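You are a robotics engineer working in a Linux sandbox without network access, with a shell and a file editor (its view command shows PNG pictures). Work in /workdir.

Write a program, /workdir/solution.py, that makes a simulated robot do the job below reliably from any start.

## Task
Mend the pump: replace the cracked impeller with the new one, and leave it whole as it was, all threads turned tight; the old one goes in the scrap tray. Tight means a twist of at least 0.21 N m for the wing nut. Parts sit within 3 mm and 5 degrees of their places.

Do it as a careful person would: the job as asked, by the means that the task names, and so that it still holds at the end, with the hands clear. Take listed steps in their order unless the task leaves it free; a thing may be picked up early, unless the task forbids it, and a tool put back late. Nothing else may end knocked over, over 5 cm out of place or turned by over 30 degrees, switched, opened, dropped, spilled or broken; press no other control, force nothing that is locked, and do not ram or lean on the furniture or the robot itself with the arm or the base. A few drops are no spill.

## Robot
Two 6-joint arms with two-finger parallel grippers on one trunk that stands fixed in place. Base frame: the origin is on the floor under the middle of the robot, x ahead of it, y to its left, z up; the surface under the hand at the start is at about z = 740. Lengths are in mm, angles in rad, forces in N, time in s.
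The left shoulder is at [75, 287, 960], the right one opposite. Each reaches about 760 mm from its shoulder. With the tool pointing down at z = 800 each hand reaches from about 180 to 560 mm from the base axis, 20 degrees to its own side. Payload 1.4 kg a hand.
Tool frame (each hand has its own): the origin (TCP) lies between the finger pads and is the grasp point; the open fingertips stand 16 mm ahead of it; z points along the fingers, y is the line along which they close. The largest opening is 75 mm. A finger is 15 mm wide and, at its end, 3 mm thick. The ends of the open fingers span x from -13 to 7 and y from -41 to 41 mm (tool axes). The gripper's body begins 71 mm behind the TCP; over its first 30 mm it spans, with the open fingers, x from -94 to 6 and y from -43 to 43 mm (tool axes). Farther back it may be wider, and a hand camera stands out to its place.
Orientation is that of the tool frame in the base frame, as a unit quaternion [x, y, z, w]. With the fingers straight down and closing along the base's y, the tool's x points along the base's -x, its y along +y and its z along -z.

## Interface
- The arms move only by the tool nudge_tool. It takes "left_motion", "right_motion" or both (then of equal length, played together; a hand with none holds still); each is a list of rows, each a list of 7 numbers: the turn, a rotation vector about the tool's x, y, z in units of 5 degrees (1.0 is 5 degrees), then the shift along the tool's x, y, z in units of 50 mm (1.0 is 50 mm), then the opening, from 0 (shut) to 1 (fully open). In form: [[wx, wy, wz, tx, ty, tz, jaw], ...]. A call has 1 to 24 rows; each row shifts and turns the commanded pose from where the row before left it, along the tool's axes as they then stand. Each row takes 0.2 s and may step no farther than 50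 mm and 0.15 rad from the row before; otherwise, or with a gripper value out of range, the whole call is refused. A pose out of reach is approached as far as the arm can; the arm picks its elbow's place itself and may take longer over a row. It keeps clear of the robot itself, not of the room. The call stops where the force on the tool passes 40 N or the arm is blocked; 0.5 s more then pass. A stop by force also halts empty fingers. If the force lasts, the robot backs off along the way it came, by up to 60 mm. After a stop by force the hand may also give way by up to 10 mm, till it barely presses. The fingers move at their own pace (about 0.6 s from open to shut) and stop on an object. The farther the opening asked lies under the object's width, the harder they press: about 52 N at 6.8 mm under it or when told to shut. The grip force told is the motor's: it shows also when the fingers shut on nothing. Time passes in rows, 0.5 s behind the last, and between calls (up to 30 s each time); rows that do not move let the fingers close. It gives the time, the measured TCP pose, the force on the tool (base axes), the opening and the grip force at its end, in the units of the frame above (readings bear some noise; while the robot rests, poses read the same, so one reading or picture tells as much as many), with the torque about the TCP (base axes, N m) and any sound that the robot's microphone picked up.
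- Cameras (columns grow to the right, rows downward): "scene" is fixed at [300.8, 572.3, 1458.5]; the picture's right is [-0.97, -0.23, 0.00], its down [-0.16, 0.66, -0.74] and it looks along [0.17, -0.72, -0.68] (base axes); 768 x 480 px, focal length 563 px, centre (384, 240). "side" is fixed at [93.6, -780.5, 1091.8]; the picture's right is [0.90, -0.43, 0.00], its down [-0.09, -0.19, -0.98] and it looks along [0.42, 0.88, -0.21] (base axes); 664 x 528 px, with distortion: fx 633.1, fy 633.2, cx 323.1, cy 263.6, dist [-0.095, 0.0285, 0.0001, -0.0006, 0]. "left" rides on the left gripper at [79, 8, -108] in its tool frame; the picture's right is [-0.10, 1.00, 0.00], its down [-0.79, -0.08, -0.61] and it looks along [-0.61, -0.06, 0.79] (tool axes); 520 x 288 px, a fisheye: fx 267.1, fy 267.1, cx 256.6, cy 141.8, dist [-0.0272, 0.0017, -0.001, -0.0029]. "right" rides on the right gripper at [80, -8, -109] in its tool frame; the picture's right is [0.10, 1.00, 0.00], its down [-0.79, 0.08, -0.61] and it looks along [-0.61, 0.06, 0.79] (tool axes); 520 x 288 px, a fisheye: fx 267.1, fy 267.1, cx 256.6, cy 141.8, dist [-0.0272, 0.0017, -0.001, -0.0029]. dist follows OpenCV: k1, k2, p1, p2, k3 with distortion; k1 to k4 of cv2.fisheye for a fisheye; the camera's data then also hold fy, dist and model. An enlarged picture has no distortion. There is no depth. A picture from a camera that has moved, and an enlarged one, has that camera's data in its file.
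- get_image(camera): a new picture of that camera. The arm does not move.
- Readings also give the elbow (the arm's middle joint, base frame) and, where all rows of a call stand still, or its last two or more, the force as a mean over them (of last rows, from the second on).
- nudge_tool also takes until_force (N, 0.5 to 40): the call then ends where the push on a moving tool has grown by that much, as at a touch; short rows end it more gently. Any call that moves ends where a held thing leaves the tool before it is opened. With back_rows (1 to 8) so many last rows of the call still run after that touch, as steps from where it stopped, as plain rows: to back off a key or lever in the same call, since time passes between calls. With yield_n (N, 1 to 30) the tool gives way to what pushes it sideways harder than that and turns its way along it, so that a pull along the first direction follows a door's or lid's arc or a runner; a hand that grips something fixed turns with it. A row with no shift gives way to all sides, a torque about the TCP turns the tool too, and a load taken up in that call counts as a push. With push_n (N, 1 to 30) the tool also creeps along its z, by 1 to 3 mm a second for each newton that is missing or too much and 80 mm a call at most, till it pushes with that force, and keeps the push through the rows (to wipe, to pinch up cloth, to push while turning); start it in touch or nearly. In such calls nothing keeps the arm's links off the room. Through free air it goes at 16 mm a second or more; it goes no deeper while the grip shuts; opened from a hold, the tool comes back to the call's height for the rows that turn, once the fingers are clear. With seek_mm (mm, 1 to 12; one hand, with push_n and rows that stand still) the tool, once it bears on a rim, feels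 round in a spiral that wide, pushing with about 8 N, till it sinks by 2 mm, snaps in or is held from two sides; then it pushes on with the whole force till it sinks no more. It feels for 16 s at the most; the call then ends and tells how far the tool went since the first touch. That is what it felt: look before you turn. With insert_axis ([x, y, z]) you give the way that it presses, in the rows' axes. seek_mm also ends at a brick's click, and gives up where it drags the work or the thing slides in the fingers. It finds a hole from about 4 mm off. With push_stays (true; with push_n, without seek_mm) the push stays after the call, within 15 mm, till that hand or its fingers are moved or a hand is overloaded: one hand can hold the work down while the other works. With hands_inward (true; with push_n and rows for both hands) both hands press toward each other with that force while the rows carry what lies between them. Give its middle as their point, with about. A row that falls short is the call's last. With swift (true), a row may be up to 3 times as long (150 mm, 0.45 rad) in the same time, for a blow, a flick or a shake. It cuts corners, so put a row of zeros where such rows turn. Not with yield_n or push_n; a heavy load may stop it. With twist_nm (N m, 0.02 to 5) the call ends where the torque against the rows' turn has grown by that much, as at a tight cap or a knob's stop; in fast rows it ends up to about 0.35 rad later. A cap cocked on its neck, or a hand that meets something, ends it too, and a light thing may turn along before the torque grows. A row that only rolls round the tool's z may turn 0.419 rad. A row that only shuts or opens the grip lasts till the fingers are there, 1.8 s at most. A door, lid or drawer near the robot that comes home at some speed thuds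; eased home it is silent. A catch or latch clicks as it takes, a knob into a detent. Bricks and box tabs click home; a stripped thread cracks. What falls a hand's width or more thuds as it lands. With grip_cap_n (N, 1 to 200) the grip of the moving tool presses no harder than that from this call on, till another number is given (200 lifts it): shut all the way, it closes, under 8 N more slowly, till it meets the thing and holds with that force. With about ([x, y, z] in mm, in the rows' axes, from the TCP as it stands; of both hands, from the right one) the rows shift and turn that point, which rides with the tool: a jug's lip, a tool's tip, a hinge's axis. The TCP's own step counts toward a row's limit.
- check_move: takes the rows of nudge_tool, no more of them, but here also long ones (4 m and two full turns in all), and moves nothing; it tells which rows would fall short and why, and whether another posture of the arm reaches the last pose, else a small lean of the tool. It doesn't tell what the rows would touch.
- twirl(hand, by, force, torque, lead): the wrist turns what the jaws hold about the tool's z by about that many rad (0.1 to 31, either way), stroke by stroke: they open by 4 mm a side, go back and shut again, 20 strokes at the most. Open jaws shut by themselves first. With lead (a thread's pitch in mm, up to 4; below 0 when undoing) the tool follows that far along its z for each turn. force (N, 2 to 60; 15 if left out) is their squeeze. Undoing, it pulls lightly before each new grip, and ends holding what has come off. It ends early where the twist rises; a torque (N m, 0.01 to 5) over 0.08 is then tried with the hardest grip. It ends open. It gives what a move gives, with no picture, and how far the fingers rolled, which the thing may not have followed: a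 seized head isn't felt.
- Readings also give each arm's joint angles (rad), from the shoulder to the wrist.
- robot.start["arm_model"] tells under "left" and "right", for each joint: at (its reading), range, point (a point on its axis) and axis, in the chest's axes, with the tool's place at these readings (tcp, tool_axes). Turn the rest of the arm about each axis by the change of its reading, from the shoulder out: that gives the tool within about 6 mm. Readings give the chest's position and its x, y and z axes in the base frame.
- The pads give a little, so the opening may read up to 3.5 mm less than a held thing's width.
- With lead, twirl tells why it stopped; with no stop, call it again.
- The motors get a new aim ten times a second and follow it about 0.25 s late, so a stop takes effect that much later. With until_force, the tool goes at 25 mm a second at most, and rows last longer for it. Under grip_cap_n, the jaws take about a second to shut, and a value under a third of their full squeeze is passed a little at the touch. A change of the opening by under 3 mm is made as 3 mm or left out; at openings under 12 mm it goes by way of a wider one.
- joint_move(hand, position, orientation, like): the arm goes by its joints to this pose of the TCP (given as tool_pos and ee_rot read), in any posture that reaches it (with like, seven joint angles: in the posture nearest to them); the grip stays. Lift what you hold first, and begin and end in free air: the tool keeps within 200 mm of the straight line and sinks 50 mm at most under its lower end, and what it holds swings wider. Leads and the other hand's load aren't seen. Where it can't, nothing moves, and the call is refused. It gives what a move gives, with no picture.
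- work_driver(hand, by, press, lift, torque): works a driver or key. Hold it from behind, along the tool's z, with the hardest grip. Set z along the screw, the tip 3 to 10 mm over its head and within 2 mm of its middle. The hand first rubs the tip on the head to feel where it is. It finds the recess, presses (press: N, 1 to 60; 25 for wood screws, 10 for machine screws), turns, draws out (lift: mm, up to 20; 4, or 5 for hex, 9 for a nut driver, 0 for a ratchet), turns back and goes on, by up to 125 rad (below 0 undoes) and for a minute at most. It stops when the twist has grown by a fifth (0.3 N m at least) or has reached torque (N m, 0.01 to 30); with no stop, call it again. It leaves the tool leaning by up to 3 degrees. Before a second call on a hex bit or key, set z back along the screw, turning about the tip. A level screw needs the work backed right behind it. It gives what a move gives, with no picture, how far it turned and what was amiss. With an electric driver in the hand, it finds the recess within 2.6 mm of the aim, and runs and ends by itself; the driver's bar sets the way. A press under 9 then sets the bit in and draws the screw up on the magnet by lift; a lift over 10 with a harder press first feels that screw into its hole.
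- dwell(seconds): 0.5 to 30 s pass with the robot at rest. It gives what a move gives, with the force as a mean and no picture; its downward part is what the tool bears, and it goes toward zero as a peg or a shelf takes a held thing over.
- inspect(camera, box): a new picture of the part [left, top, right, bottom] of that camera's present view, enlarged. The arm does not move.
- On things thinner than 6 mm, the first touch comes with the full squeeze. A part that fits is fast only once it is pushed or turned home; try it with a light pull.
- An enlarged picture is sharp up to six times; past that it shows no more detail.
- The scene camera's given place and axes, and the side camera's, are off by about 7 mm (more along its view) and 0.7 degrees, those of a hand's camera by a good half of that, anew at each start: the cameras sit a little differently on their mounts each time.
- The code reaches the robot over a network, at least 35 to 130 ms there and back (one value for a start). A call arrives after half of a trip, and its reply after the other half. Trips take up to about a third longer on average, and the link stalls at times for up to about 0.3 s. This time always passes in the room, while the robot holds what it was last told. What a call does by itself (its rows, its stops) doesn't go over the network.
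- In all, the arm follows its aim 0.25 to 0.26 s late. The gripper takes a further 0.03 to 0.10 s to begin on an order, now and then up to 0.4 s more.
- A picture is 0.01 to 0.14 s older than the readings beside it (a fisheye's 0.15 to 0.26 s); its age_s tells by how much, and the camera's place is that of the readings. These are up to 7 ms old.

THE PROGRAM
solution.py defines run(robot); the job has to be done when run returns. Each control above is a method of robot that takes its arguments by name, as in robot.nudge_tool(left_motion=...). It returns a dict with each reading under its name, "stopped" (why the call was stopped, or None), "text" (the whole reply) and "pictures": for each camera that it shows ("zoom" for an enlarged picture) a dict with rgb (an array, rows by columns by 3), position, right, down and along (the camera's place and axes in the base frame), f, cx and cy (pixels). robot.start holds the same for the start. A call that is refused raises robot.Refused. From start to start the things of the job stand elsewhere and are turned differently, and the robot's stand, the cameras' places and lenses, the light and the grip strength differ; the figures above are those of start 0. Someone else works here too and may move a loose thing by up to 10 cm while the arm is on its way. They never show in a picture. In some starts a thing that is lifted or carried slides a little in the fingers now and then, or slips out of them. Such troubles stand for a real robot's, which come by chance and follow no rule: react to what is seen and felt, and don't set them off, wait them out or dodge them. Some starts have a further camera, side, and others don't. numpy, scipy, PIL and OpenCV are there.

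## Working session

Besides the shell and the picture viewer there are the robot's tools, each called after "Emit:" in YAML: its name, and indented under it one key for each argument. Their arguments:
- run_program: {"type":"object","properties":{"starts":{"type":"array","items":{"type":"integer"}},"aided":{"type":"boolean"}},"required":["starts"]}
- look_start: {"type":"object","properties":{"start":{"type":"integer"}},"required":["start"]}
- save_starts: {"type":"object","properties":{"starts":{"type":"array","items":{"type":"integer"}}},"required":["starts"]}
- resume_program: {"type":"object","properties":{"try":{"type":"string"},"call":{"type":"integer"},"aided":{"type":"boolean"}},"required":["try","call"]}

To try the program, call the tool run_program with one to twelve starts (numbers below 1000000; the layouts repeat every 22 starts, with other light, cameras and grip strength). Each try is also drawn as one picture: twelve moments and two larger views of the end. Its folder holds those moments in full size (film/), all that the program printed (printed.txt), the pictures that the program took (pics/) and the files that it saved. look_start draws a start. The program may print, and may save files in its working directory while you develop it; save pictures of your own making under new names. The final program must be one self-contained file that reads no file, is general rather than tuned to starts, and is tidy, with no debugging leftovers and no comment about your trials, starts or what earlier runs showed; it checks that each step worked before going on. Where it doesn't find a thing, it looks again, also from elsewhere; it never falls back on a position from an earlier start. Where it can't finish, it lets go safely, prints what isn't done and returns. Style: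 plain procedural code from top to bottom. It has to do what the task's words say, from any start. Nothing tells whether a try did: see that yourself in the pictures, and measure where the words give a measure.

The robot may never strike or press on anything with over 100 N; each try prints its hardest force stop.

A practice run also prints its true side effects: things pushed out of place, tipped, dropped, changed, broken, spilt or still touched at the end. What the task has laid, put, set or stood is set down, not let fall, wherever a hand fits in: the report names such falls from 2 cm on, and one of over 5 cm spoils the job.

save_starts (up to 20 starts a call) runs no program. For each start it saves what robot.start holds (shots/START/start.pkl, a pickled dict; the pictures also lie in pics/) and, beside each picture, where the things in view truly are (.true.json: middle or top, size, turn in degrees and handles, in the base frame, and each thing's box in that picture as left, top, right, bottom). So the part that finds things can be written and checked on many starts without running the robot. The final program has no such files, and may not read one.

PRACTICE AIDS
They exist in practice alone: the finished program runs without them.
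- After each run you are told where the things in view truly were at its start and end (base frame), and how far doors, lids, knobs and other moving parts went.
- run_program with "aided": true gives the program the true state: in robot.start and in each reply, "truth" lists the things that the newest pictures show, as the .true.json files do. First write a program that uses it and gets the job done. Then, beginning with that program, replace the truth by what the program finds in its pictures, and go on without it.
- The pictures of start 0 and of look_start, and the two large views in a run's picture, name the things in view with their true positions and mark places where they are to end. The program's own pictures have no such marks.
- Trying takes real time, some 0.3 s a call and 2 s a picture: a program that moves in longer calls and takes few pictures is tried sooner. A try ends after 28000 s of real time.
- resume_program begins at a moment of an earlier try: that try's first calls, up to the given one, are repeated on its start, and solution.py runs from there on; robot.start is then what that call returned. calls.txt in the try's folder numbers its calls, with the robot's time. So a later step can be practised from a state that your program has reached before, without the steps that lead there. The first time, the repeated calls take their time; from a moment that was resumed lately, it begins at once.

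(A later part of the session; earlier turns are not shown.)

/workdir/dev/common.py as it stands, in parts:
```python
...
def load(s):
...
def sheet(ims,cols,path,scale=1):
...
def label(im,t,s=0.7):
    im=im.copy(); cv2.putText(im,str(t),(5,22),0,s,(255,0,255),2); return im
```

```bash
cd /workdir && cat dev/harness.py dev/common_x.py dev/e8.py dev/kv.py dev/common.py
```

```text
# ======== dev harness
import pickle, os, sys, time, builtins
np.set_printoptions(precision=2, suppress=True, linewidth=220)
DEV = dict(n=0, log=[], out=None, truth={}, t0=time.time())
def say(*a):
    if DEV['out'] is None: DEV['out'] = open('log.txt', 'w')
    print(f"#{DEV['n']}|{time.time()-DEV['t0']:.0f}s", *[round(float(x), 2) if isinstance(x, (float, np.floating)) else x for x in a], file=DEV['out'], flush=True)
def deg(x): return np.r_[x[:3], np.degrees(x[3:])]
def desc(T):
    return f"{T[:3,3].round(1)} yaw {yaw_of(T):.1f} tilt {min(tilt_of(T),180-tilt_of(T)):.1f}"
def take_truth(r):
    for t in r.get('truth') or []:
        if 'centre' in t or 'name' in t:
            key = t['name']
            DEV['truth'].setdefault(key, [])
    if r.get('truth'):
        DEV['last'] = r['truth']
class Spy:
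    def __init__(self, robot):
        self.robot = robot; self.start = robot.start; self.Refused = robot.Refused; take_truth(robot.start)
    def __getattr__(self, name):
        def call(**k):
            r = getattr(self.robot, name)(**k); DEV['n'] += 1; DEV['reply'] = r; take_truth(r)
            if name not in ('get_image', 'inspect', 'check_move'):
                hs = [h for h in HANDS if h + '_motion' in k] or [k.get('hand', 'right')]; h = hs[0]
                extra = [l for l in r['text'].split('\n') if l and not l.startswith(('time:', 'left_', 'right_', 'chest', 'left joints', 'right joints'))]
                if DEV.get('verbose') or extra:
                    say('  ', name, h, len(k.get(h + '_motion', [])), {a: b for a, b in k.items() if 'motion' not in a} or '', 't', r['time'], r[h + '_tool_pos'], 'F', r[h + '_contact_force'], 'T', r[h + '_wrist_torque'], 'gap', r[h + '_finger_gap'], r[h + '_grip_force'], [e[:150] for e in extra] or '')
            return r
        return call
def keep(picture, tag=''):
    os.makedirs('k', exist_ok=True)
    p = {a: b for a, b in picture.items() if a != 'maps' and not isinstance(a, tuple)}
    p['rgb'] = cv2.imencode('.png', p['rgb'])[1]
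    p.update(tag=tag, truth=DEV.get('last'), mount=ARM[p['of']]['mount'] if p.get('of') in ARM else None, place=dict(PLACE), stand=JOB['stand'], holds=ARM[p['of']]['holds'] if p.get('of') in ARM else None, grasp=ARM[p['of']].get('grasp') if p.get('of') in ARM else None)
    pickle.dump(p, open(f"k/{DEV['n']:04d}_{tag}.pkl", 'wb')); return picture
def checkpoint(name):
    st = dict(ARM=ARM, JOB={a: b for a, b in JOB.items() if a != 'robot'}, PLACE=PLACE, n=DEV['n'], start={a: b for a, b in JOB['robot'].start.items()})
    pickle.dump(st, open(f'cp_{name}.pkl', 'wb')); say('checkpoint', name)
def restore(robot, path):
    st = pickle.load(open('/workdir/runs/' + path, 'rb'))
    ARM.update(st['ARM']); JOB.update(st['JOB']); PLACE.update(st['PLACE']); DEV['n'] = st['n']
    for h in HANDS: ARM[h].setdefault('load', 0.0)
    spy = Spy(robot); spy.start = st['start']; JOB['robot'] = spy; return spy
def truths(*names):
    return [(t['name'], t.get('centre'), {a: b for a, b in t.items() if a not in ('name', 'centre', 'box', 'box_px')}) for t in DEV.get('last', []) if any(n in t['name'] for n in names)]
def state(hand, tag=''):
    a = ARM[hand]; say(tag, desc(tool_pose(hand)), 'F', a['force'], 'T', a['torque'], 'gap', a['gap'], a['grip'])
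def begin(robot):
    robot = Spy(robot); set_up(robot)
    c = [t for t in robot.start['truth'] if t['name'] == 'pump body'][0]['centre']
    JOB['stand'] = at(c[0], c[1]); JOB['fixed'] = {'cover', 'left nut', 'right nut'}
    PLACE.update({'cover': at(z=SEAT), 'left nut': at(0, 58, 836), 'right nut': at(0, -58, 836)})
    for hand in HANDS:
        swing(hand, joints_for(hand, inv(JOB['stand']) @ at(330, SIDE[hand] * 250, 900) @ pointing(0, 0)))
    for hand in HANDS:
        say('calibrate', hand, calibrate(hand), deg(offset(ARM[hand]['mount'], ARM[hand]['told_mount'])))
    return robot
def view(hand, tag, doubt=0, point=None, radius=40):
    ps = [snap(hand)]
    if point is not None: ps.append(zoom(hand, point, radius))
    s, x = bearings(ps, doubt); say('bearings', tag, s, deg(x), desc(tool_pose(hand)))
    for i, p in enumerate(ps): keep(p, f'{tag}{i}')
    return ps
def tr(*n): say([(t[0], t[1], t[2].get('yaw'), t[2].get('tilt'), t[2].get('foot_top_z')) for t in truths(*n)])
def gr(P, z, yaw, lean, deep=7): return P @ at(z=z) @ pointing(yaw, lean) @ at(2, 0, -deep)
def held(h, tag, radius=45, zc=20):
    a = ARM[h]; name = a['holds']; P = tool_pose(h) @ a['grasp']
    ps = view(h, tag, 0, apply(P, [0, 0, zc]), radius)
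    T = tool_pose(h, ps[0]['q']); P = T @ a['grasp']
    L = lever(P[:3, 3] - T[:3, 3]) @ np.kron(np.eye(2), T[:3, :3]) @ np.diag([2, .7, 2, .015, .06, .04])
    Q = hunt(ps[1], SHAPES[name], P, L, count=800)
    Q, sh, cov = fit(ps[1:], SHAPES[name], Q, L, expected=P)
    a['grasp'] = inv(T) @ Q; say('held', tag, sh, deg(offset(Q, P)), 'sd', deg(np.sqrt(np.diag(cov))), desc(Q))
def where(h, name, tag, radius=45, zc=20, sp=(3, 3, 1.5, .01, .01, .1)):
    P = PLACE[name]; ps = view(h, tag, 0, apply(P, [0, 0, zc]), radius); L = np.diag(sp)
    Q = hunt(ps[1], SHAPES[name], P, L, count=1500)
    Q, sh, cov = fit(ps[1:], SHAPES[name], Q, L, expected=P); say('where', tag, sh, desc(Q)); return Q
def part(h): return tool_pose(h) @ ARM[h]['grasp']
def align(h, P, n=4):
    for i in range(n):
        move(h, P @ inv(ARM[h]['grasp'])); e = offset(part(h), P); say('align', deg(e))
        if np.hypot(*e[:2]) < .6 and abs(e[2]) < 3: break
def grab(h, name, load=0):
    jaws(h, 0, 1); a = ARM[h]; a['holds'] = name; a['grasp'] = inv(tool_pose(h)) @ PLACE.pop(name); a['load'] = load; state(h, 'grab ' + name)
def letgo(h):
    a = ARM[h]; PLACE[a['holds']] = part(h); a['holds'] = None; a['load'] = 0
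    play(h, [aim_for(h, a['q'])] * 2); jaws(h, a['gap'] + 14, 1); state(h, 'letgo')
def run(robot):
    robot = restore(robot, '011_start0/cp_open.pkl'); say('begin')
    h = 'right'
    PLACE['old impeller'] = at(z=802); PLACE['new impeller'] = at(-19, 247, MAT, -11); PLACE['cover'] = at(-75, -248, MAT, -29)
    PLACE['left nut'] = at(-109, 118, MAT, -23); PLACE['right nut'] = at(-113, -127, MAT, 31)
    G = gr(at(z=802), 40.5, 30, 15, 8)
    move(h, G @ at(z=-25), 36); where(h, 'old impeller', 'old', 45, 35); move(h, G); move(h, G); state(h)
    grab(h, 'old impeller', .7)
    q = ARM[h]['q']; T0 = tool_pose(h)
    for F in range(2, 32, 2):
        play(h, [aim_for(h, q, -F)] * 2); say('pull', F, deg(offset(tool_pose(h), T0)), ARM[h]['force'], ARM[h]['torque'], ARM[h]['gap'])
        if tool_pose(h)[2, 3] - T0[2, 3] > 8: break
    held(h, 'pulled'); tr('cracked')
    for z in (20, 35, 60):
        move(h, at(z=z) @ T0, stride=6); say('lift', z, deg(offset(tool_pose(h), T0)), ARM[h]['force'])
    held(h, 'out'); tr('cracked')
    move(h, at(70, -230, 865, -20) @ inv(ARM[h]['grasp'])); keep(snap(h), 'tray')
    move(h, at(70, -230, 790, -20) @ inv(ARM[h]['grasp'])); held(h, 'overtray'); keep(zoom(h, [70, -230, 765], 90), 'tray')
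    move(h, at(70, -230, 754, -20) @ inv(ARM[h]['grasp']), stride=8, press=1.5); say(desc(part(h))); letgo(h)
    move(h, tool_pose(h) @ at(z=-45), 60); view(h, 'intray', 0, [70, -230, 765], 90); tr('cracked', 'tray')
    move(h, at(z=70) @ tool_pose(h))
    for yaw, lean, back in ((30, 5, 50), (80, 0, 50), (-20, 15, 45)):
        move(h, at(0, 0, 840) @ pointing(yaw, lean) @ at(z=-back), 75); view(h, f'empty{yaw}_{lean}_', 0, [0, 0, 825], 45)
    move(h, at(-130, -260, 930) @ pointing(0, 10))
    h = 'left'; name = 'new impeller'
    G = gr(PLACE[name], 40.5, -19, 22, 8)
    move(h, G @ at(z=-40), 36); PLACE[name] = where(h, name, 'new'); G = gr(PLACE[name], 40.5, -19, 22, 8)
    move(h, G); move(h, G); grab(h, name, .7)
    move(h, at(z=105) @ tool_pose(h)); held(h, 'newup')
    goal = at(0, 0, 802, 0)
    move(h, at(z=58) @ goal @ inv(ARM[h]['grasp'])); held(h, 'newover')
    align(h, at(z=38) @ goal); held(h, 'newhover'); tr('new')
    align(h, at(z=36) @ goal)
    checkpoint('hover')
    for z in (30, 24, 16, 8, 0):
        move(h, at(z=z) @ goal @ inv(ARM[h]['grasp']), stride=3); say('down', z, desc(part(h)), ARM[h]['force'], ARM[h]['torque'])
    held(h, 'in'); tr('new')
    for F in (3, 6, 10, 15, 20, 25):
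        if part(h)[2, 3] < 803: break
        P = at(z=part(h)[2, 3])
        follow(h, [P @ at(yaw=y) @ inv(ARM[h]['grasp']) for y in (0, 2, 4, 0, -4, -2, 0)], press=F); say('press', F, desc(part(h)), ARM[h]['force'], ARM[h]['torque'])
    held(h, 'pressed'); tr('new')
    letgo(h); move(h, tool_pose(h) @ at(z=-35)); PLACE[name] = at(z=802); where(h, name, 'seated', 45, 35, (1, 1, 4, .01, .01, .05)); tr('new')
    move(h, at(-130, 260, 930) @ pointing(0, 10))
    checkpoint('swapped')
    h = 'right'; name = 'cover'
    G = gr(PLACE[name], 16, 30, 15)
    move(h, G @ at(z=-45), 48); PLACE[name] = where(h, name, 'cover', 75, 5); G = gr(PLACE[name], 16, 30, 15)
    move(h, G); move(h, G); grab(h, name, 2.7)
    move(h, at(z=120) @ tool_pose(h)); held(h, 'covup', 75, 5)
    goal = at(z=SEAT)
    move(h, at(z=40) @ goal @ inv(ARM[h]['grasp'])); held(h, 'covover', 75, 5)
    align(h, at(z=25) @ goal); held(h, 'covhover', 75, 5); tr('cover')
    align(h, at(z=23) @ goal)
    for z in (18, 13, 7, 0):
        move(h, at(z=z) @ goal @ inv(ARM[h]['grasp']), stride=3); say('down', z, desc(part(h)), ARM[h]['force'], ARM[h]['torque'])
    move(h, goal @ inv(ARM[h]['grasp']), press=4); held(h, 'covon', 75, 5); tr('cover')
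    letgo(h); move(h, tool_pose(h) @ at(z=-35)); PLACE[name] = goal; where(h, name, 'covseated', 75, 5); tr('cover')
    checkpoint('covered')
import glob,pickle,sys,re
for f in sorted(glob.glob('/workdir/src/[a-x]_*.py')): exec(open(f).read())
from common import sheet,label
np.set_printoptions(precision=2,suppress=True,linewidth=220)
def deg(x): return np.r_[x[:3],np.degrees(x[3:])]
def desc(T): return f"{T[:3,3].round(1)} yaw {yaw_of(T):.1f} tilt {min(tilt_of(T),180-tilt_of(T)):.1f}"
def kept(run,pat=''):
    out=[]
    for f in sorted(glob.glob(f'/workdir/runs/{run}*/k/*.pkl')):
        if re.search(pat,f.split('/')[-1]):
            p=pickle.load(open(f,'rb'));p['rgb']=cv2.imdecode(p['rgb'],1);p['file']=f.split('/')[-1][:-4];p['run']=f.split('/')[-3];out.append(p)
    return out
def draw(p,items,scale=1,im=None,col=(0,255,0),gap=3):
    if im is None: im=cv2.resize(p['rgb'],None,fx=scale,fy=scale,interpolation=cv2.INTER_CUBIC)
    for solids,T in items:
        _,px,_=model_edges(p,solids,T,p.get('hand',[]),gap/scale)
        for u,v in np.round((px+.5)*scale-.5).astype(int): im[v,u]=col
    return im
def crop(p,P,r,size=400):
    Q=apply(inv(p['pose']),P);u,v=project(p,Q);s=size/2/(p['f']*r/np.linalg.norm(Q))
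    q=dict(p);q['rgb']=cv2.warpAffine(p['rgb'],np.array([[s,0,size/2-.5-s*u],[0,s,size/2-.5-s*v]]),(size,size),flags=cv2.INTER_CUBIC)
    q['f']=p['f']*s;q['cx']=(p['cx']-.5-u)*s+size/2;q['cy']=(p['cy']-.5-v)*s+size/2
    if 'fy' in p:q['fy']=p['fy']*s
    return {a:b for a,b in q.items() if a!='maps' and not isinstance(a,tuple)}
import pickle,json,glob,numpy as np,cv2
def load(s):
    d=pickle.load(open(f'/workdir/shots/{s}/start.pkl','rb'))
    T={}
    for f in glob.glob(f'/workdir/shots/{s}/pics/*.true.json'):
        for t in json.load(open(f))['things']:
            if 'centre' in t:
                T.setdefault(t['name'],[])
                if not any(u['centre']==t['centre'] for u in T[t['name']]): T[t['name']].append(t)
    return d,T
def sheet(ims,cols,path,scale=1):
    h=max(i.shape[0] for i in ims); w=max(i.shape[1] for i in ims)
    rows=(len(ims)+cols-1)//cols
    S=np.zeros((rows*h,cols*w,3),np.uint8)
    for k,i in enumerate(ims):
        if i.ndim==2: i=np.dstack([i]*3)
        S[k//cols*h:k//cols*h+i.shape[0],k%cols*w:k%cols*w+i.shape[1]]=i
    if scale!=1: S=cv2.resize(S,None,fx=scale,fy=scale,interpolation=cv2.INTER_AREA if scale<1 else cv2.INTER_CUBIC)
    cv2.imwrite(path,S[...,::-1])
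def pics(run):
    return [e[1] for e in pickle.load(open(f'/workdir/runs/{run}/log.pkl','rb')) if e[0]=='pic']
def label(im,t,s=0.7):
    im=im.copy(); cv2.putText(im,str(t),(5,22),0,s,(255,0,255),2); return im
```

View /workdir/start0/pics/000_scene.png

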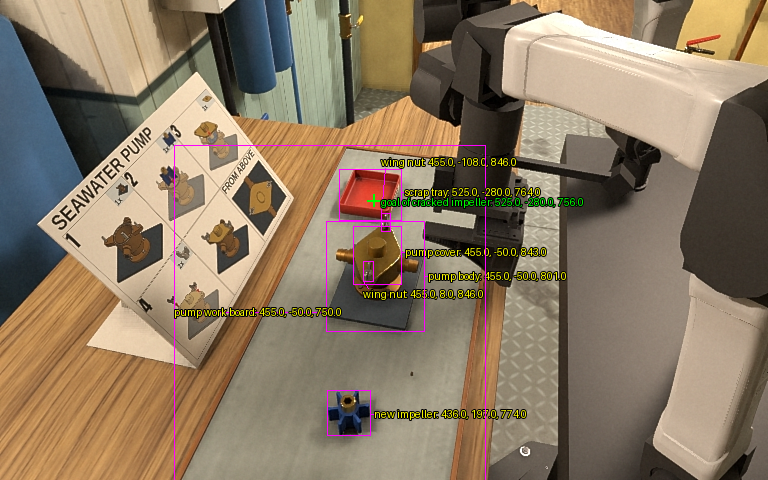

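```bash
cd /workdir && cat dev/e7.py && cut -c1-220 runs/012_start0/log.txt | head -80; ls runs/012_start0/k runs/011_start0/k runs/006_start14 | head -150; nproc; free -g
```

```text
def tr(*n): say([(t[0], t[1], t[2].get('yaw'), t[2].get('tilt'), t[2].get('foot_top_z')) for t in truths(*n)])
def nut_grip(P, lean=15): return P @ at(z=15.5) @ pointing(0, lean) @ at(2, 0, -7)
def put(h, name, P, high=45):
    G = inv(ARM[h]['grasp'])
    move(h, at(z=high) @ P @ G); view(h, 'above', 0)
    move(h, at(z=6) @ P @ G); state(h, 'near')
    move(h, at(z=-5) @ P @ G, stride=5); state(h, 'down')
    keep(zoom(h, P[:3, 3] + [0, 0, 10], 40), 'down')
    jaws(h, ARM[h]['gap'] + 14, 1); state(h, 'open'); ARM[h]['holds'] = None; PLACE[name] = P
    move(h, tool_pose(h) @ at(z=-40)); view(h, 'left_' + name[:5], 0, P[:3, 3] + [0, 0, 10], 35); tr(name[-3:])
def run(robot):
    robot = restore(robot, '010_start0/cp_a.pkl'); say('begin')
    h = 'right'
    ARM[h]['holds'] = 'right nut'; ARM[h]['grasp'] = inv(nut_grip(np.eye(4))); del PLACE['right nut']
    move(h, at(z=25) @ tool_pose(h)); view(h, 'held', 0, [0, -58, 880], 40); tr('nut')
    move(h, at(-110, -130, 900) @ pointing(30, 15)); keep(zoom(h, apply(tool_pose(h), [0, 0, 12]), 28), 'held_b')
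    put(h, 'right nut', at(-110, -130, MAT, 30))
    move(h, at(z=120) @ tool_pose(h)); move(h, at(-130, -260, 930) @ pointing(0, 10))
    h = 'left'; say('left hand')
    move(h, at(-90, 110, 920) @ pointing(-35, 15), 44); view(h, 'far', 8)
    def grasp(yaw, rise=0, back=0): return nut_grip(at(0, 58, 836 + rise, yaw)) @ at(z=-back)
    move(h, grasp(0, 0, 30)); view(h, 'pre', 0)
    JOB['fixed'] = {'cover'}
    move(h, grasp(0)); view(h, 'at', 0, [0, 58, 848], 30); move(h, grasp(0))
    y0, y1, rise = 0, 50, 0
    for i in range(17):
        jaws(h, 0, 1); n = 9 if i < 8 else 12
        d = (y1 - y0 + 1) / 360
        follow(h, [grasp(y0 + (y1 - y0 + 1) * t, rise + d * t) for t in np.linspace(0, 1, n)[1:]], swift=True); rise += d; state(h, f'turned {rise:.1f}')
        z0 = tool_pose(h)[2, 3]
        if i in (0, 3, 6) or rise > 5.5:
            aim = ARM[h]['aim']
            if rise > 5.5: play(h, [at(z=d) @ aim for d in (8, 16, 16)]); state(h, 'pulled')
            free = tool_pose(h)[2, 3] - z0 > 4.5
            view(h, f's{i}_', 0, [0, 58, 848 + rise], 30); tr('nut')
            if free: break
            if rise > 5.5: play(h, [aim, aim])
        jaws(h, 44, 1); y0 = y1 - 180
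        follow(h, [grasp(y, rise) for y in np.linspace(y1, y0, n)[1:]], swift=True); state(h, 'back')
    ARM[h]['holds'] = 'left nut'; ARM[h]['grasp'] = inv(nut_grip(np.eye(4))); del PLACE['left nut']
    move(h, at(z=25) @ tool_pose(h)); view(h, 'held', 0, [0, 58, 880], 40); tr('nut')
    move(h, at(-110, 120, 900) @ pointing(-30, 15)); keep(zoom(h, apply(tool_pose(h), [0, 0, 12]), 28), 'held_b')
    put(h, 'left nut', at(-110, 120, MAT, -30))
    for yaw, lean, back in ((0, 15, 60), (-50, 30, 50), (40, 10, 40)):
        move(h, at(z=60) @ tool_pose(h))
        move(h, at(-19, 247, 790) @ pointing(yaw, lean) @ at(z=-back), 75); view(h, f'imp{yaw}_', 0, [-19, 247, 775], 42)
    move(h, at(-130, 260, 930) @ pointing(0, 10))
    checkpoint('nuts')
    h = 'right'
    G = at(z=16) @ pointing(30, 15) @ at(2, 0, -7)
    move(h, at(z=SEAT + 25) @ G @ at(z=-25), 50); view(h, 'cov', 0)
    move(h, at(z=SEAT) @ G); view(h, 'cov', 0, [0, 0, 845], 70); move(h, at(z=SEAT) @ G); state(h)
    jaws(h, 0, 1); state(h, 'shut'); view(h, 'covshut', 0, [0, 0, 845], 70)
    ARM[h]['holds'] = 'cover'; ARM[h]['grasp'] = inv(tool_pose(h)) @ at(z=SEAT); del PLACE['cover']; JOB['fixed'] = set()
    for z in (5, 10, 16, 25, 45):
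        move(h, at(z=SEAT + z) @ inv(ARM[h]['grasp'])); state(h, f'lift {z}')
    view(h, 'covup', 0, [0, 0, 870], 80); tr('cover', 'imp')
    move(h, at(-70, -250, 880, -30) @ inv(ARM[h]['grasp'])); keep(snap(h), 'covheld'); keep(zoom(h, apply(tool_pose(h), [0, 0, 20]), 80), 'covheld')
    put(h, 'cover', at(-70, -250, MAT, -30))
    move(h, at(z=100) @ tool_pose(h))
    for yaw, lean, back in ((30, 15, 60), (80, 15, 45), (-20, 15, 45), (30, 30, 45)):
        move(h, at(0, 0, 840) @ pointing(yaw, lean) @ at(z=-back), 75); view(h, f'open{yaw}_{lean}_', 0, [0, 0, 830], 45); tr('imp')
    checkpoint('open')
#335|366s begin
#338|369s bearings old 0.78 [-0.13 -1.83  0.47 -0.15  0.19 -0.25] [ -9.7  -1.1 874.5] yaw 30.1 tilt 15.0
#338|370s where old 0.59 [  0.5  -1.  801.8] yaw -0.2 tilt 0.2
#340|372s  [ -3.9   1.3 850.3] yaw 30.3 tilt 14.8 F [ 0.6  0.6 -0.2] T [ 0.02 -0.01  0.02] gap 35.9 0.1
#341|374s grab old impeller [ -3.   -0.3 850.4] yaw 30.1 tilt 14.9 F [0.1 0.3 0.5] T [ 0.18  0.01 -0.02] gap 16.8 52.5
#342|377s pull 2 [-0.28  0.38  0.41 -0.09 -0.06  0.08] [-3.9 -4.1 -5.7] [ 0.16 -0.05  0.04] 16.8
#343|380s pull 4 [-0.28  0.68  0.69 -0.    0.    0.11] [-3.9 -3.9 -7.2] [ 0.08 -0.02  0.04] 16.8
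#344|383s pull 6 [-0.27  0.56  1.59 -0.09 -0.06  0.08] [-2.8 -3.6 -9.7] [ 0.09 -0.06  0.04] 16.8
#345|386s pull 8 [ 0.34  0.96  2.25 -0.    0.01  0.11] [ 3.2  0.3 -8.4] [0.02 0.04 0.  ] 16.8
#346|388s pull 10 [ 0.45  0.64  2.38 -0.23  0.    0.05] [ -2.5  -3.3 -11. ] [ 0.07 -0.03  0.03] 16.8
#347|391s pull 12 [ 0.45  0.64  2.77 -0.19 -0.05  0.05] [ -1.6  -1.9 -11.1] [ 0.07 -0.02  0.03] 16.8
#348|394s pull 14 [ 0.56  0.93  4.14 -0.19 -0.04  0.04] [ -1.7  -1.2 -12.1] [ 0.04 -0.06  0.03] 16.8
#349|396s pull 16 [ 0.67  1.02  4.93 -0.19 -0.04  0.04] [  0.3   0.  -12.5] [ 0.03 -0.08  0.02] 16.8
#350|399s pull 18 [ 0.85  1.12  6.1  -0.1  -0.19  0.04] [  2.    0.4 -13.2] [ 0.06 -0.02 -0.01] 16.8
#351|402s pull 20 [ 1.09  0.86 10.93 -0.2  -0.11  0.01] [ -0.3  -1.  -14.3] [ 0.04 -0.1   0.  ] 16.8
#353|404s bearings pulled 0.33 [ 0.29  1.04  0.4   0.41 -0.45  0.39] [ -1.9   0.4 861.1] yaw 30.1 tilt 14.8
#353|404s held pulled 0.58 [-0.09  1.    0.29 -0.06 -0.39  0.13] sd [0.19 0.14 0.24 0.2  0.21 0.14] [  0.8   2.  813. ] yaw -0.0 tilt 0.5
#353|404s [('cracked impeller', [455.0, -50.0, 831.0], -90.0, 1, [809.0, 854.0])]
#354|409s lift 20 [ 0.28  0.11  8.12 -0.51  0.35 -0.03] [ 1.2  0.  -4.8]
#355|415s lift 35 [ 0.47  0.24 16.25 -1.05  1.2  -0.08] [-0.4 -1.8 -8.2]
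#356|422s lift 60 [ 0.61  1.17 40.02 -1.05  1.37 -0.18] [ 2.   1.5 -2.4]
#358|424s bearings out 0.76 [-1.27 -0.43  1.68 -0.34  0.29 -0.11] [ -2.    0.9 889.6] yaw 30.0 tilt 13.3
#358|424s held out 0.65 [-0.06 -0.12 -0.48 -0.19  0.02 -0.04] sd [0.14 0.11 0.2  0.16 0.18 0.13] [ -0.7   1.3 840.9] yaw -0.0 tilt 1.6
#358|424s [('cracked impeller', [454.0, -49.0, 863.0], -90.0, 2, [840.0, 886.0])]
#363|436s bearings overtray 0.72 [ 0.19 -0.21  0.92  0.22  0.22 -0.04] [  66.4 -225.2  837.6] yaw 10.6 tilt 14.1
#363|436s held overtray 0.69 [ 2.63  0.9  -0.38  1.22 -3.77 -0.14] sd [0.17 0.09 0.25 0.15 0.2  0.15] [  71.2 -223.4  788.8] yaw -19.6 tilt 3.6
#365|441s [  69.  -226.6  755.5] yaw -19.9 tilt 0.4
#367|445s letgo [  66.7 -225.1  805.2] yaw 10.5 tilt 10.6 F [-1.6 -0.1 -0.3] T [ 0.01 -0.02  0.04] gap 30.8 0.1
#370|447s bearings intray 0.72 [-0.55  0.88  0.87  0.18  0.19  0.25] [  58.9 -225.1  846.7] yaw 10.4 tilt 10.3
#370|447s [('cracked impeller', [523.0, -277.0, 778.0], -110.0, 0, [756.0, 800.0]), ('scrap tray', None, -90.0, None, None), ('scrap tray', [525.0, -280.0, 764.0], -90.0, 0, [752.0, 777.0])]
#374|453s bearings empty30_5_ 0.39 [-0.07  0.19 -0.56 -0.25 -0.89 -0.14] [ -1.8   2.2 891.4] yaw 30.4 tilt 5.0
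#377|457s bearings empty80_0_ 0.33 [ 0.   -0.74  1.89  0.7  -0.74  0.1 ] [  1.    5.3 885.8] yaw 79.9 tilt 0.8
#380|462s bearings empty-20_15_ 0.66 [-0.45 -0.46  1.81 -0.11 -0.49 -0.31] [-11.6   7.3 878. ] yaw -19.6 tilt 14.3
#384|468s bearings new 0.71 [ 1.7  -1.28 -0.68  0.08  0.13  0.51] [-40.3 258.  833.8] yaw -30.2 tilt 21.5
#384|468s where new 0.77 [-17.7 246.9 751.3] yaw -11.3 tilt 0.5
#387|474s grab new impeller [-19.  248.2 801. ] yaw -30.5 tilt 23.4 F [-1.   0.6  1.5] T [-0.06 -0.12  0.  ] gap 10.9 51.8
#390|479s bearings newup 0.61 [ 0.98 -2.52 -0.85  0.42  0.31  0.3 ] [-22.  251.3 903.8] yaw -30.5 tilt 23.2
#390|480s held newup 0.18 [0.46 0.   0.87 0.12 0.69 0.26] sd [0.69 0.44 0.65 0.39 0.55 0.43] [-20.9 250.3 855.2] yaw -11.1 tilt 0.5
#393|487s bearings newover 0.51 [ 0.58 -0.62  0.16  0.16 -0.09  0.1 ] [ -4.1   1.7 907.1] yaw -19.7 tilt 23.2
#393|487s held newover 0.2 [ 0.02  0.16 -0.12  0.12  0.2   0.03] sd [0.7  0.31 0.52 0.33 0.39 0.37] [ -3.    0.3 858.3] yaw -0.2 tilt 0.7
#394|490s align [-2.44  1.69 -1.87  0.11  0.43 -0.05]
#395|492s align [-1.2   0.79  0.64 -0.01  0.31 -0.06]
#396|493s align [-1.33  0.56 -0.78  0.07  0.15  0.01]
#397|495s align [-1.5   0.54 -0.66  0.15  0.24 -0.1 ]
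#399|496s bearings newhover 0.49 [-0.46 -0.52  0.13  0.19  0.08  0.19] [ -3.6   2.  888.3] yaw -19.6 tilt 23.8
#399|496s held newhover 0.2 [ 0.79 -0.26 -0.34 -0.05 -0.45  0.05] sd [0.62 0.28 0.5  0.33 0.5  0.36] [ -0.4   1.  839.1] yaw 0.1 tilt 0.4
#399|496s [('new impeller', [456.0, -49.0, 859.0], -79.0, 0, [837.0, 881.0])]
#400|498s align [-0.92  1.45  0.65  0.34  0.11  0.03]
#401|500s align [-0.31  0.33 -0.3  -0.05  0.01 -0.05]
#401|500s checkpoint hover
#402|503s down 30 [ -1.   -0.1 837.2] yaw -0.1 tilt 0.3 [-4.3  4.8 -2. ] [-0.03 -0.03 -0.02]
#403|508s down 24 [ -0.8  -0.3 836.8] yaw -0.1 tilt 0.6 [-0.3  0.5  3.2] [ 0.04  0.08 -0.02]
#404|514s down 16 [  0.    0.5 836.4] yaw 0.0 tilt 1.0 [-3.3  3.   3.1] [0.01 0.03 0.01]
#405|521s down 8 [ -0.2  -0.6 836.2] yaw -0.1 tilt 1.7 [-0.3 -0.7  7.7] [ 0.07  0.21 -0.07]
#406|529s down 0 [ -0.3  -1.1 835.7] yaw -0.3 tilt 1.9 [-2.4  2.7  7.9] [ 0.05  0.16 -0.05]
#408|531s bearings in 0.49 [ 1.93 -1.15 -2.41 -0.13 -0.31 -0.44] [ -5.3   1.8 886. ] yaw -19.6 tilt 25.2
#408|531s held in 0.2 [-0.15  0.11  0.04  0.18  0.28 -0.29] sd [0.64 0.3  0.5  0.32 0.41 0.36] [ -1.5  -0.  836.9] yaw -0.2 tilt 1.7
#408|531s [('new impeller', [455.0, -49.0, 858.0], -79.0, 2, [835.0, 881.0])]
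#409|538s press 3 [ -1.2   0.  837.8] yaw -0.0 tilt 0.1 [ 1.8 -0.7  3.6] [0.02 0.08 0.01]
#410|544s press 6 [ -0.8   0.6 837.4] yaw -0.0 tilt 0.1 [ 2.1 -1.6  5.1] [0.02 0.09 0.02]
#411|550s press 10 [ -1.9  -0.4 835.8] yaw -0.4 tilt 0.0 [-2.4  2.1  9. ] [ 0.01  0.08 -0.02]
#412|557s press 15 [ -1.7  -0.4 834.7] yaw -0.5 tilt 0.1 [-1.1  2.  14.4] [ 0.05  0.17 -0.05]
#413|564s press 20 [ -1.5  -0.1 833.5] yaw -0.5 tilt 0.2 [ 0.6  1.2 21.7] [ 0.07  0.24 -0.06]
#414|572s press 25 [ -1.9  -0.2 831. ] yaw -0.8 tilt 0.3 [-3.6  3.8 25.1] [ 0.09  0.13 -0.02]
#416|574s bearings pressed 0.25 [ 0.52 -0.01 -1.75  0.78 -0.21  0.33] [ -4.8   1.  880.3] yaw -20.0 tilt 23.8
#416|574s held pressed 0.2 [-0.9  -0.07  0.2   0.31  1.36 -0.32] sd [0.58 0.33 0.54 0.32 0.53 0.4 ] [ -3.    0.3 831.5] yaw -1.1 tilt 1.4
#416|574s [('new impeller', [457.0, -50.0, 858.0], -80.0, 1, [835.0, 880.0])]
#418|582s letgo [ -2.3   1.5 887.2] yaw -19.9 tilt 24.7 F [ 1.1 -0.8  0.3] T [0.   0.02 0.01] gap 25.0 0.2
#421|586s bearings seated 0.52 [-3.03  1.52  3.29  0.54  0.37  0.66] [-16.7   5.5 911.1] yaw -20.0 tilt 24.7
#421|586s where seated 0.07 [  0.3   0.  807. ] yaw 6.7 tilt 0.1
#421|586s [('new impeller', [462.0, -51.0, 854.0], -84.0, 20, [823.0, 884.0])]
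#422|589s checkpoint swapped
#425|592s bearings cover 0.58 [-0.48  0.47 -0.91 -0.05 -0.18 -0.14] [ -91.4 -245.5  817.8] yaw 1.1 tilt 14.3
#425|592s where cover 0.66 [ -74.7 -247.5  750.3] yaw -29.3 tilt 0.3
#428|602s grab cover [ -80.8 -245.8  773.2] yaw 1.0 tilt 14.2 F [-1.6  0.2  1.2] T [-0.01  0.09 -0.03] gap 30.4 52.3
#431|607s bearings covup 0.66 [-0.81  0.17 -1.56 -0.11 -0.09 -0.25] [ -78.2 -241.4  893.7] yaw 1.0 tilt 14.4
#431|607s held covup 0.69 [ 0.88  1.9   0.47  0.49 -0.02  0.76] sd [0.32 0.13 0.34 0.34 0.55 0.31] [ -71.3 -241.1  871.5] yaw -28.5 tilt 0.8
#434|616s bearings covover 0.77 [ 0.2   0.25 -1.18  0.18 -0.2   0.06] [ -9.   -5.  902.1] yaw 29.6 tilt 13.8
#434|616s held covover 0.7 [-0.05  0.17  0.16  0.47 -1.52  0.44] sd [0.26 0.18 0.33 0.35 0.4  0.31] [ -2.5  -1.3 879.9] yaw 0.4 tilt 1.3
#435|620s align [ 0.13  2.59 14.49  0.54 -1.    0.33]
runs/006_start14:
calls.txt
film
film.png
log.pkl
pics
printed.txt
solution.py

runs/011_start0/k:
0183_held0.pkl
0183_held1.pkl
0185_held_b.pkl
0187_above0.pkl
0190_down.pkl
0194_left_right0.pkl
0194_left_right1.pkl
0198_far0.pkl
0200_pre0.pkl
0203_at0.pkl
0203_at1.pkl
0208_s0_0.pkl
0208_s0_1.pkl
0222_s3_0.pkl
0222_s3_1.pkl
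0236_s6_0.pkl
0236_s6_1.pkl
0259_s11_0.pkl
0259_s11_1.pkl
0267_s12_0.pkl
0267_s12_1.pkl
0270_held0.pkl
0270_held1.pkl
0272_held_b.pkl
0274_above0.pkl
0277_down.pkl
0281_left_left 0.pkl
0281_left_left 1.pkl
0285_imp0_0.pkl
0285_imp0_1.pkl
0289_imp-50_0.pkl
0289_imp-50_1.pkl
0293_imp40_0.pkl
0293_imp40_1.pkl
0296_cov0.pkl
0299_cov0.pkl
0299_cov1.pkl
0303_covshut0.pkl
0303_covshut1.pkl
0310_covup0.pkl
0310_covup1.pkl
0312_covheld.pkl
0313_covheld.pkl
0315_above0.pkl
0318_down.pkl
0322_left_cover0.pkl
0322_left_cover1.pkl
0326_open30_15_0.pkl
0326_open30_15_1.pkl
0329_open80_15_0.pkl
0329_open80_15_1.pkl
0332_open-20_15_0.pkl
0332_open-20_15_1.pkl
0335_open30_30_0.pkl
0335_open30_30_1.pkl

runs/012_start0/k:
0338_old0.pkl
0338_old1.pkl
0353_pulled0.pkl
0353_pulled1.pkl
0358_out0.pkl
0358_out1.pkl
0360_tray.pkl
0363_overtray0.pkl
0363_overtray1.pkl
0364_tray.pkl
0370_intray0.pkl
0370_intray1.pkl
0374_empty30_5_0.pkl
0374_empty30_5_1.pkl
0377_empty80_0_0.pkl
0377_empty80_0_1.pkl
0380_empty-20_15_0.pkl
0380_empty-20_15_1.pkl
0384_new0.pkl
0384_new1.pkl
0390_newup0.pkl
0390_newup1.pkl
0393_newover0.pkl
0393_newover1.pkl
0399_newhover0.pkl
0399_newhover1.pkl
0408_in0.pkl
0408_in1.pkl
0416_pressed0.pkl
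0416_pressed1.pkl
0421_seated0.pkl
0421_seated1.pkl
0425_cover0.pkl
0425_cover1.pkl
0431_covup0.pkl
0431_covup1.pkl
0434_covover0.pkl
0434_covover1.pkl
0440_covhover0.pkl
0440_covhover1.pkl
0451_covon0.pkl
0451_covon1.pkl
0456_covseated0.pkl
0456_covseated1.pkl
2
               total        used        free      shared  buff/cache   available
Mem:               3           0           3           0           0           3
Swap:              0           0           0
```

```bash
cd /workdir && cut -c1-400 runs/012_start0/printed.txt | head -20; ls runs/012_start0; cat dev/r1.py; cat shots/14/pics/*scene.true.json | python3 -c "
import json,sys
for t in json.load(sys.stdin)['things']: print(t)"; python3 -c "
import pickle,numpy as np
for s in (0,1,14,15,22):
    d=pickle.load(open(f'/workdir/shots/{s}/start.pkl','rb')); print(s,d['chest position'],d['left_tool_pos'],d['right_tool_pos'],list(d['pictures']))
print(d['arm_model']['left'])"
```

```text
calls.txt
cp_covered.pkl
cp_hover.pkl
cp_swapped.pkl
film
film.png
k
log.txt
pics
printed.txt
solution.py
from kv import *
from common import load
d,T=load(0)
class R: start=d
set_up(R)
def interval(h,P,lean):
    sh=np.array([60,SIDE[h]*300]);az=np.degrees(np.arctan2(*(P[:2]-sh)[::-1]))
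    best=(0,0,0)
    for y0 in (0,-60,60):
        q0=joints_for(h,at(*P)@pointing(az+y0,lean),np.array([np.radians(az),.7,1.2,1.,1.57,np.radians(y0)*-1]))
        if room(h,q0)<.05: continue
        e=[]
        for s in(-1,1):
            q=q0;y=az+y0
            while 1:
                q=joints_for(h,at(*P)@pointing(y+5*s,lean),q)
                if room(h,q)<.05: break
                y+=5*s
            e.append(y)
        best=max(best,(int(e[1]-e[0]),int(e[0]-az),int(e[1]-az)))
    return best
for r in (380,410,440,470,490,510,530,550):
  for z in (850,865):
    print(r,z,[(l,)+interval('right',np.array([60+r,-300,z]),l) for l in (0,5,10,15,20,25,30,40)])
for x,y in((405,-100),(405,-50),(405,50),(455,-100),(455,-50),(455,0),(505,100)):
    print(x,y,[[int(np.hypot(x-60,y+s-SIDE[h]*300)) for h in HANDS] for s in(58,0,-58)],'tray',[int(np.hypot(x+10,y-230-SIDE[h]*300)) for h in HANDS])
{'name': 'new impeller', 'centre': [491.0, 291.0, 774.0], 'size': [57.0, 50.0, 44.0], 'yaw': -116.0, 'tilt': 0, 'foot_top_z': [752.0, 796.0], 'box': [277, 207, 311, 240]}
{'name': 'pump cover', 'centre': [505.0, 100.0, 843.0], 'size': [136.0, 76.0, 23.0], 'yaw': -90.0, 'tilt': 0, 'foot_top_z': [832.0, 855.0], 'box': [295, 233, 348, 292]}
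{'name': 'wing nut', 'centre': [505.0, 158.0, 846.0], 'size': [32.0, 15.0, 21.0], 'yaw': -90.0, 'tilt': 0, 'foot_top_z': [836.0, 857.0], 'box': [309, 219, 319, 238]}
{'name': 'wing nut', 'centre': [505.0, 42.0, 846.0], 'size': [32.0, 15.0, 21.0], 'yaw': -90.0, 'tilt': 0, 'foot_top_z': [836.0, 857.0], 'box': [324, 267, 335, 288]}
{'name': 'scrap tray', 'top': [575.0, -130.0, 756.0], 'size': [112.0, 92.0], 'yaw': -90.0}
{'name': 'pump body', 'centre': [505.0, 100.0, 801.0], 'size': [170.0, 134.0, 98.0], 'yaw': -90.0, 'tilt': 0, 'foot_top_z': [752.0, 850.0], 'box': [274, 227, 381, 348]}
{'name': 'pump work board', 'centre': [505.0, 100.0, 750.0], 'size': [800.0, 350.0, 20.0], 'yaw': -90.0, 'tilt': 0, 'foot_top_z': [740.0, 760.0], 'box': [196, 156, 538, 480]}
{'name': 'scrap tray', 'centre': [575.0, -130.0, 764.0], 'size': [120.0, 100.0, 25.0], 'yaw': -90.0, 'tilt': 0, 'foot_top_z': [752.0, 777.0], 'box': [367, 356, 469, 458]}
0 [-0.1, -0.0, 959.8] [259.3, 92.5, 1013.5] [284.8, -173.9, 1013.1] ['scene', 'right', 'left', 'side']
1 [0.0, -0.0, 960.1] [305.4, 130.5, 1014.1] [255.1, -96.7, 1014.0] ['scene', 'right', 'left', 'side']
14 [0.1, -0.0, 960.1] [322.4, 234.0, 1013.1] [261.4, -86.1, 1013.1] ['scene', 'right', 'left', 'side']
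15 [-0.0, 0.2, 960.0] [306.0, 297.5, 1012.5] [300.4, -255.9, 1013.1] ['scene', 'right', 'left', 'side']
22 [0.0, 0.1, 960.0] [255.9, 92.7, 1013.8] [286.7, -170.5, 1013.1] ['scene', 'right', 'left', 'side']
{'at': [0.70738, 0.17017, 0.00017, 1.5057, 1.45491, 1.55945, 0.70459], 'range': [[-2.58309, 3.01942], [-1.53589, 2.05949], [0.0, 0.0], [0.03491, 3.05433], [-1.53589, 1.53589], [0.03491, 3.10669], [-2.05949, 2.05949]], 'point': [[60.0, 300.0, -40.9], [75.2, 287.0, 0.0], [75.2, 287.0, 0.0], [109.2, 257.9, 260.2], [299.1, 95.5, 294.2], [329.8, 69.3, 220.6], [299.8, 94.5, 184.9]], 'axis': [[0.0, 0.0, -1.0], [0.6498, 0.7601, 0.0], [0.0, 0.0, 0.0], [0.6498, 0.7601, 0.0], [0.6498, 0.7601, 0.0], [0.76, -0.6498, 0.0108], [-0.0008, 0.0157, 0.9999]], 'slides': [False, False, False, False, False, False, False], 'tcp': [255.9, 92.5, 53.9], 'tool_axes': [[-1.0, 0.0028, -0.0009], [0.0028, 0.9999, -0.0157], [0.0008, -0.0157, -0.9999]]}
```

```bash
cd /workdir && cat > dev/v1.py <<'E'
from common import *
ims=[]
for s in (0,1,2,14,9,16):
    d,T=load(s)
    for h in ('left','right'): ims.append(label(d['pictures'][h]['rgb'],f'{s}{h}'))
sheet(ims,4,'/workdir/v/a.png',0.9)
E
cd dev && python3 v1.py
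```

```text
(no output)
```

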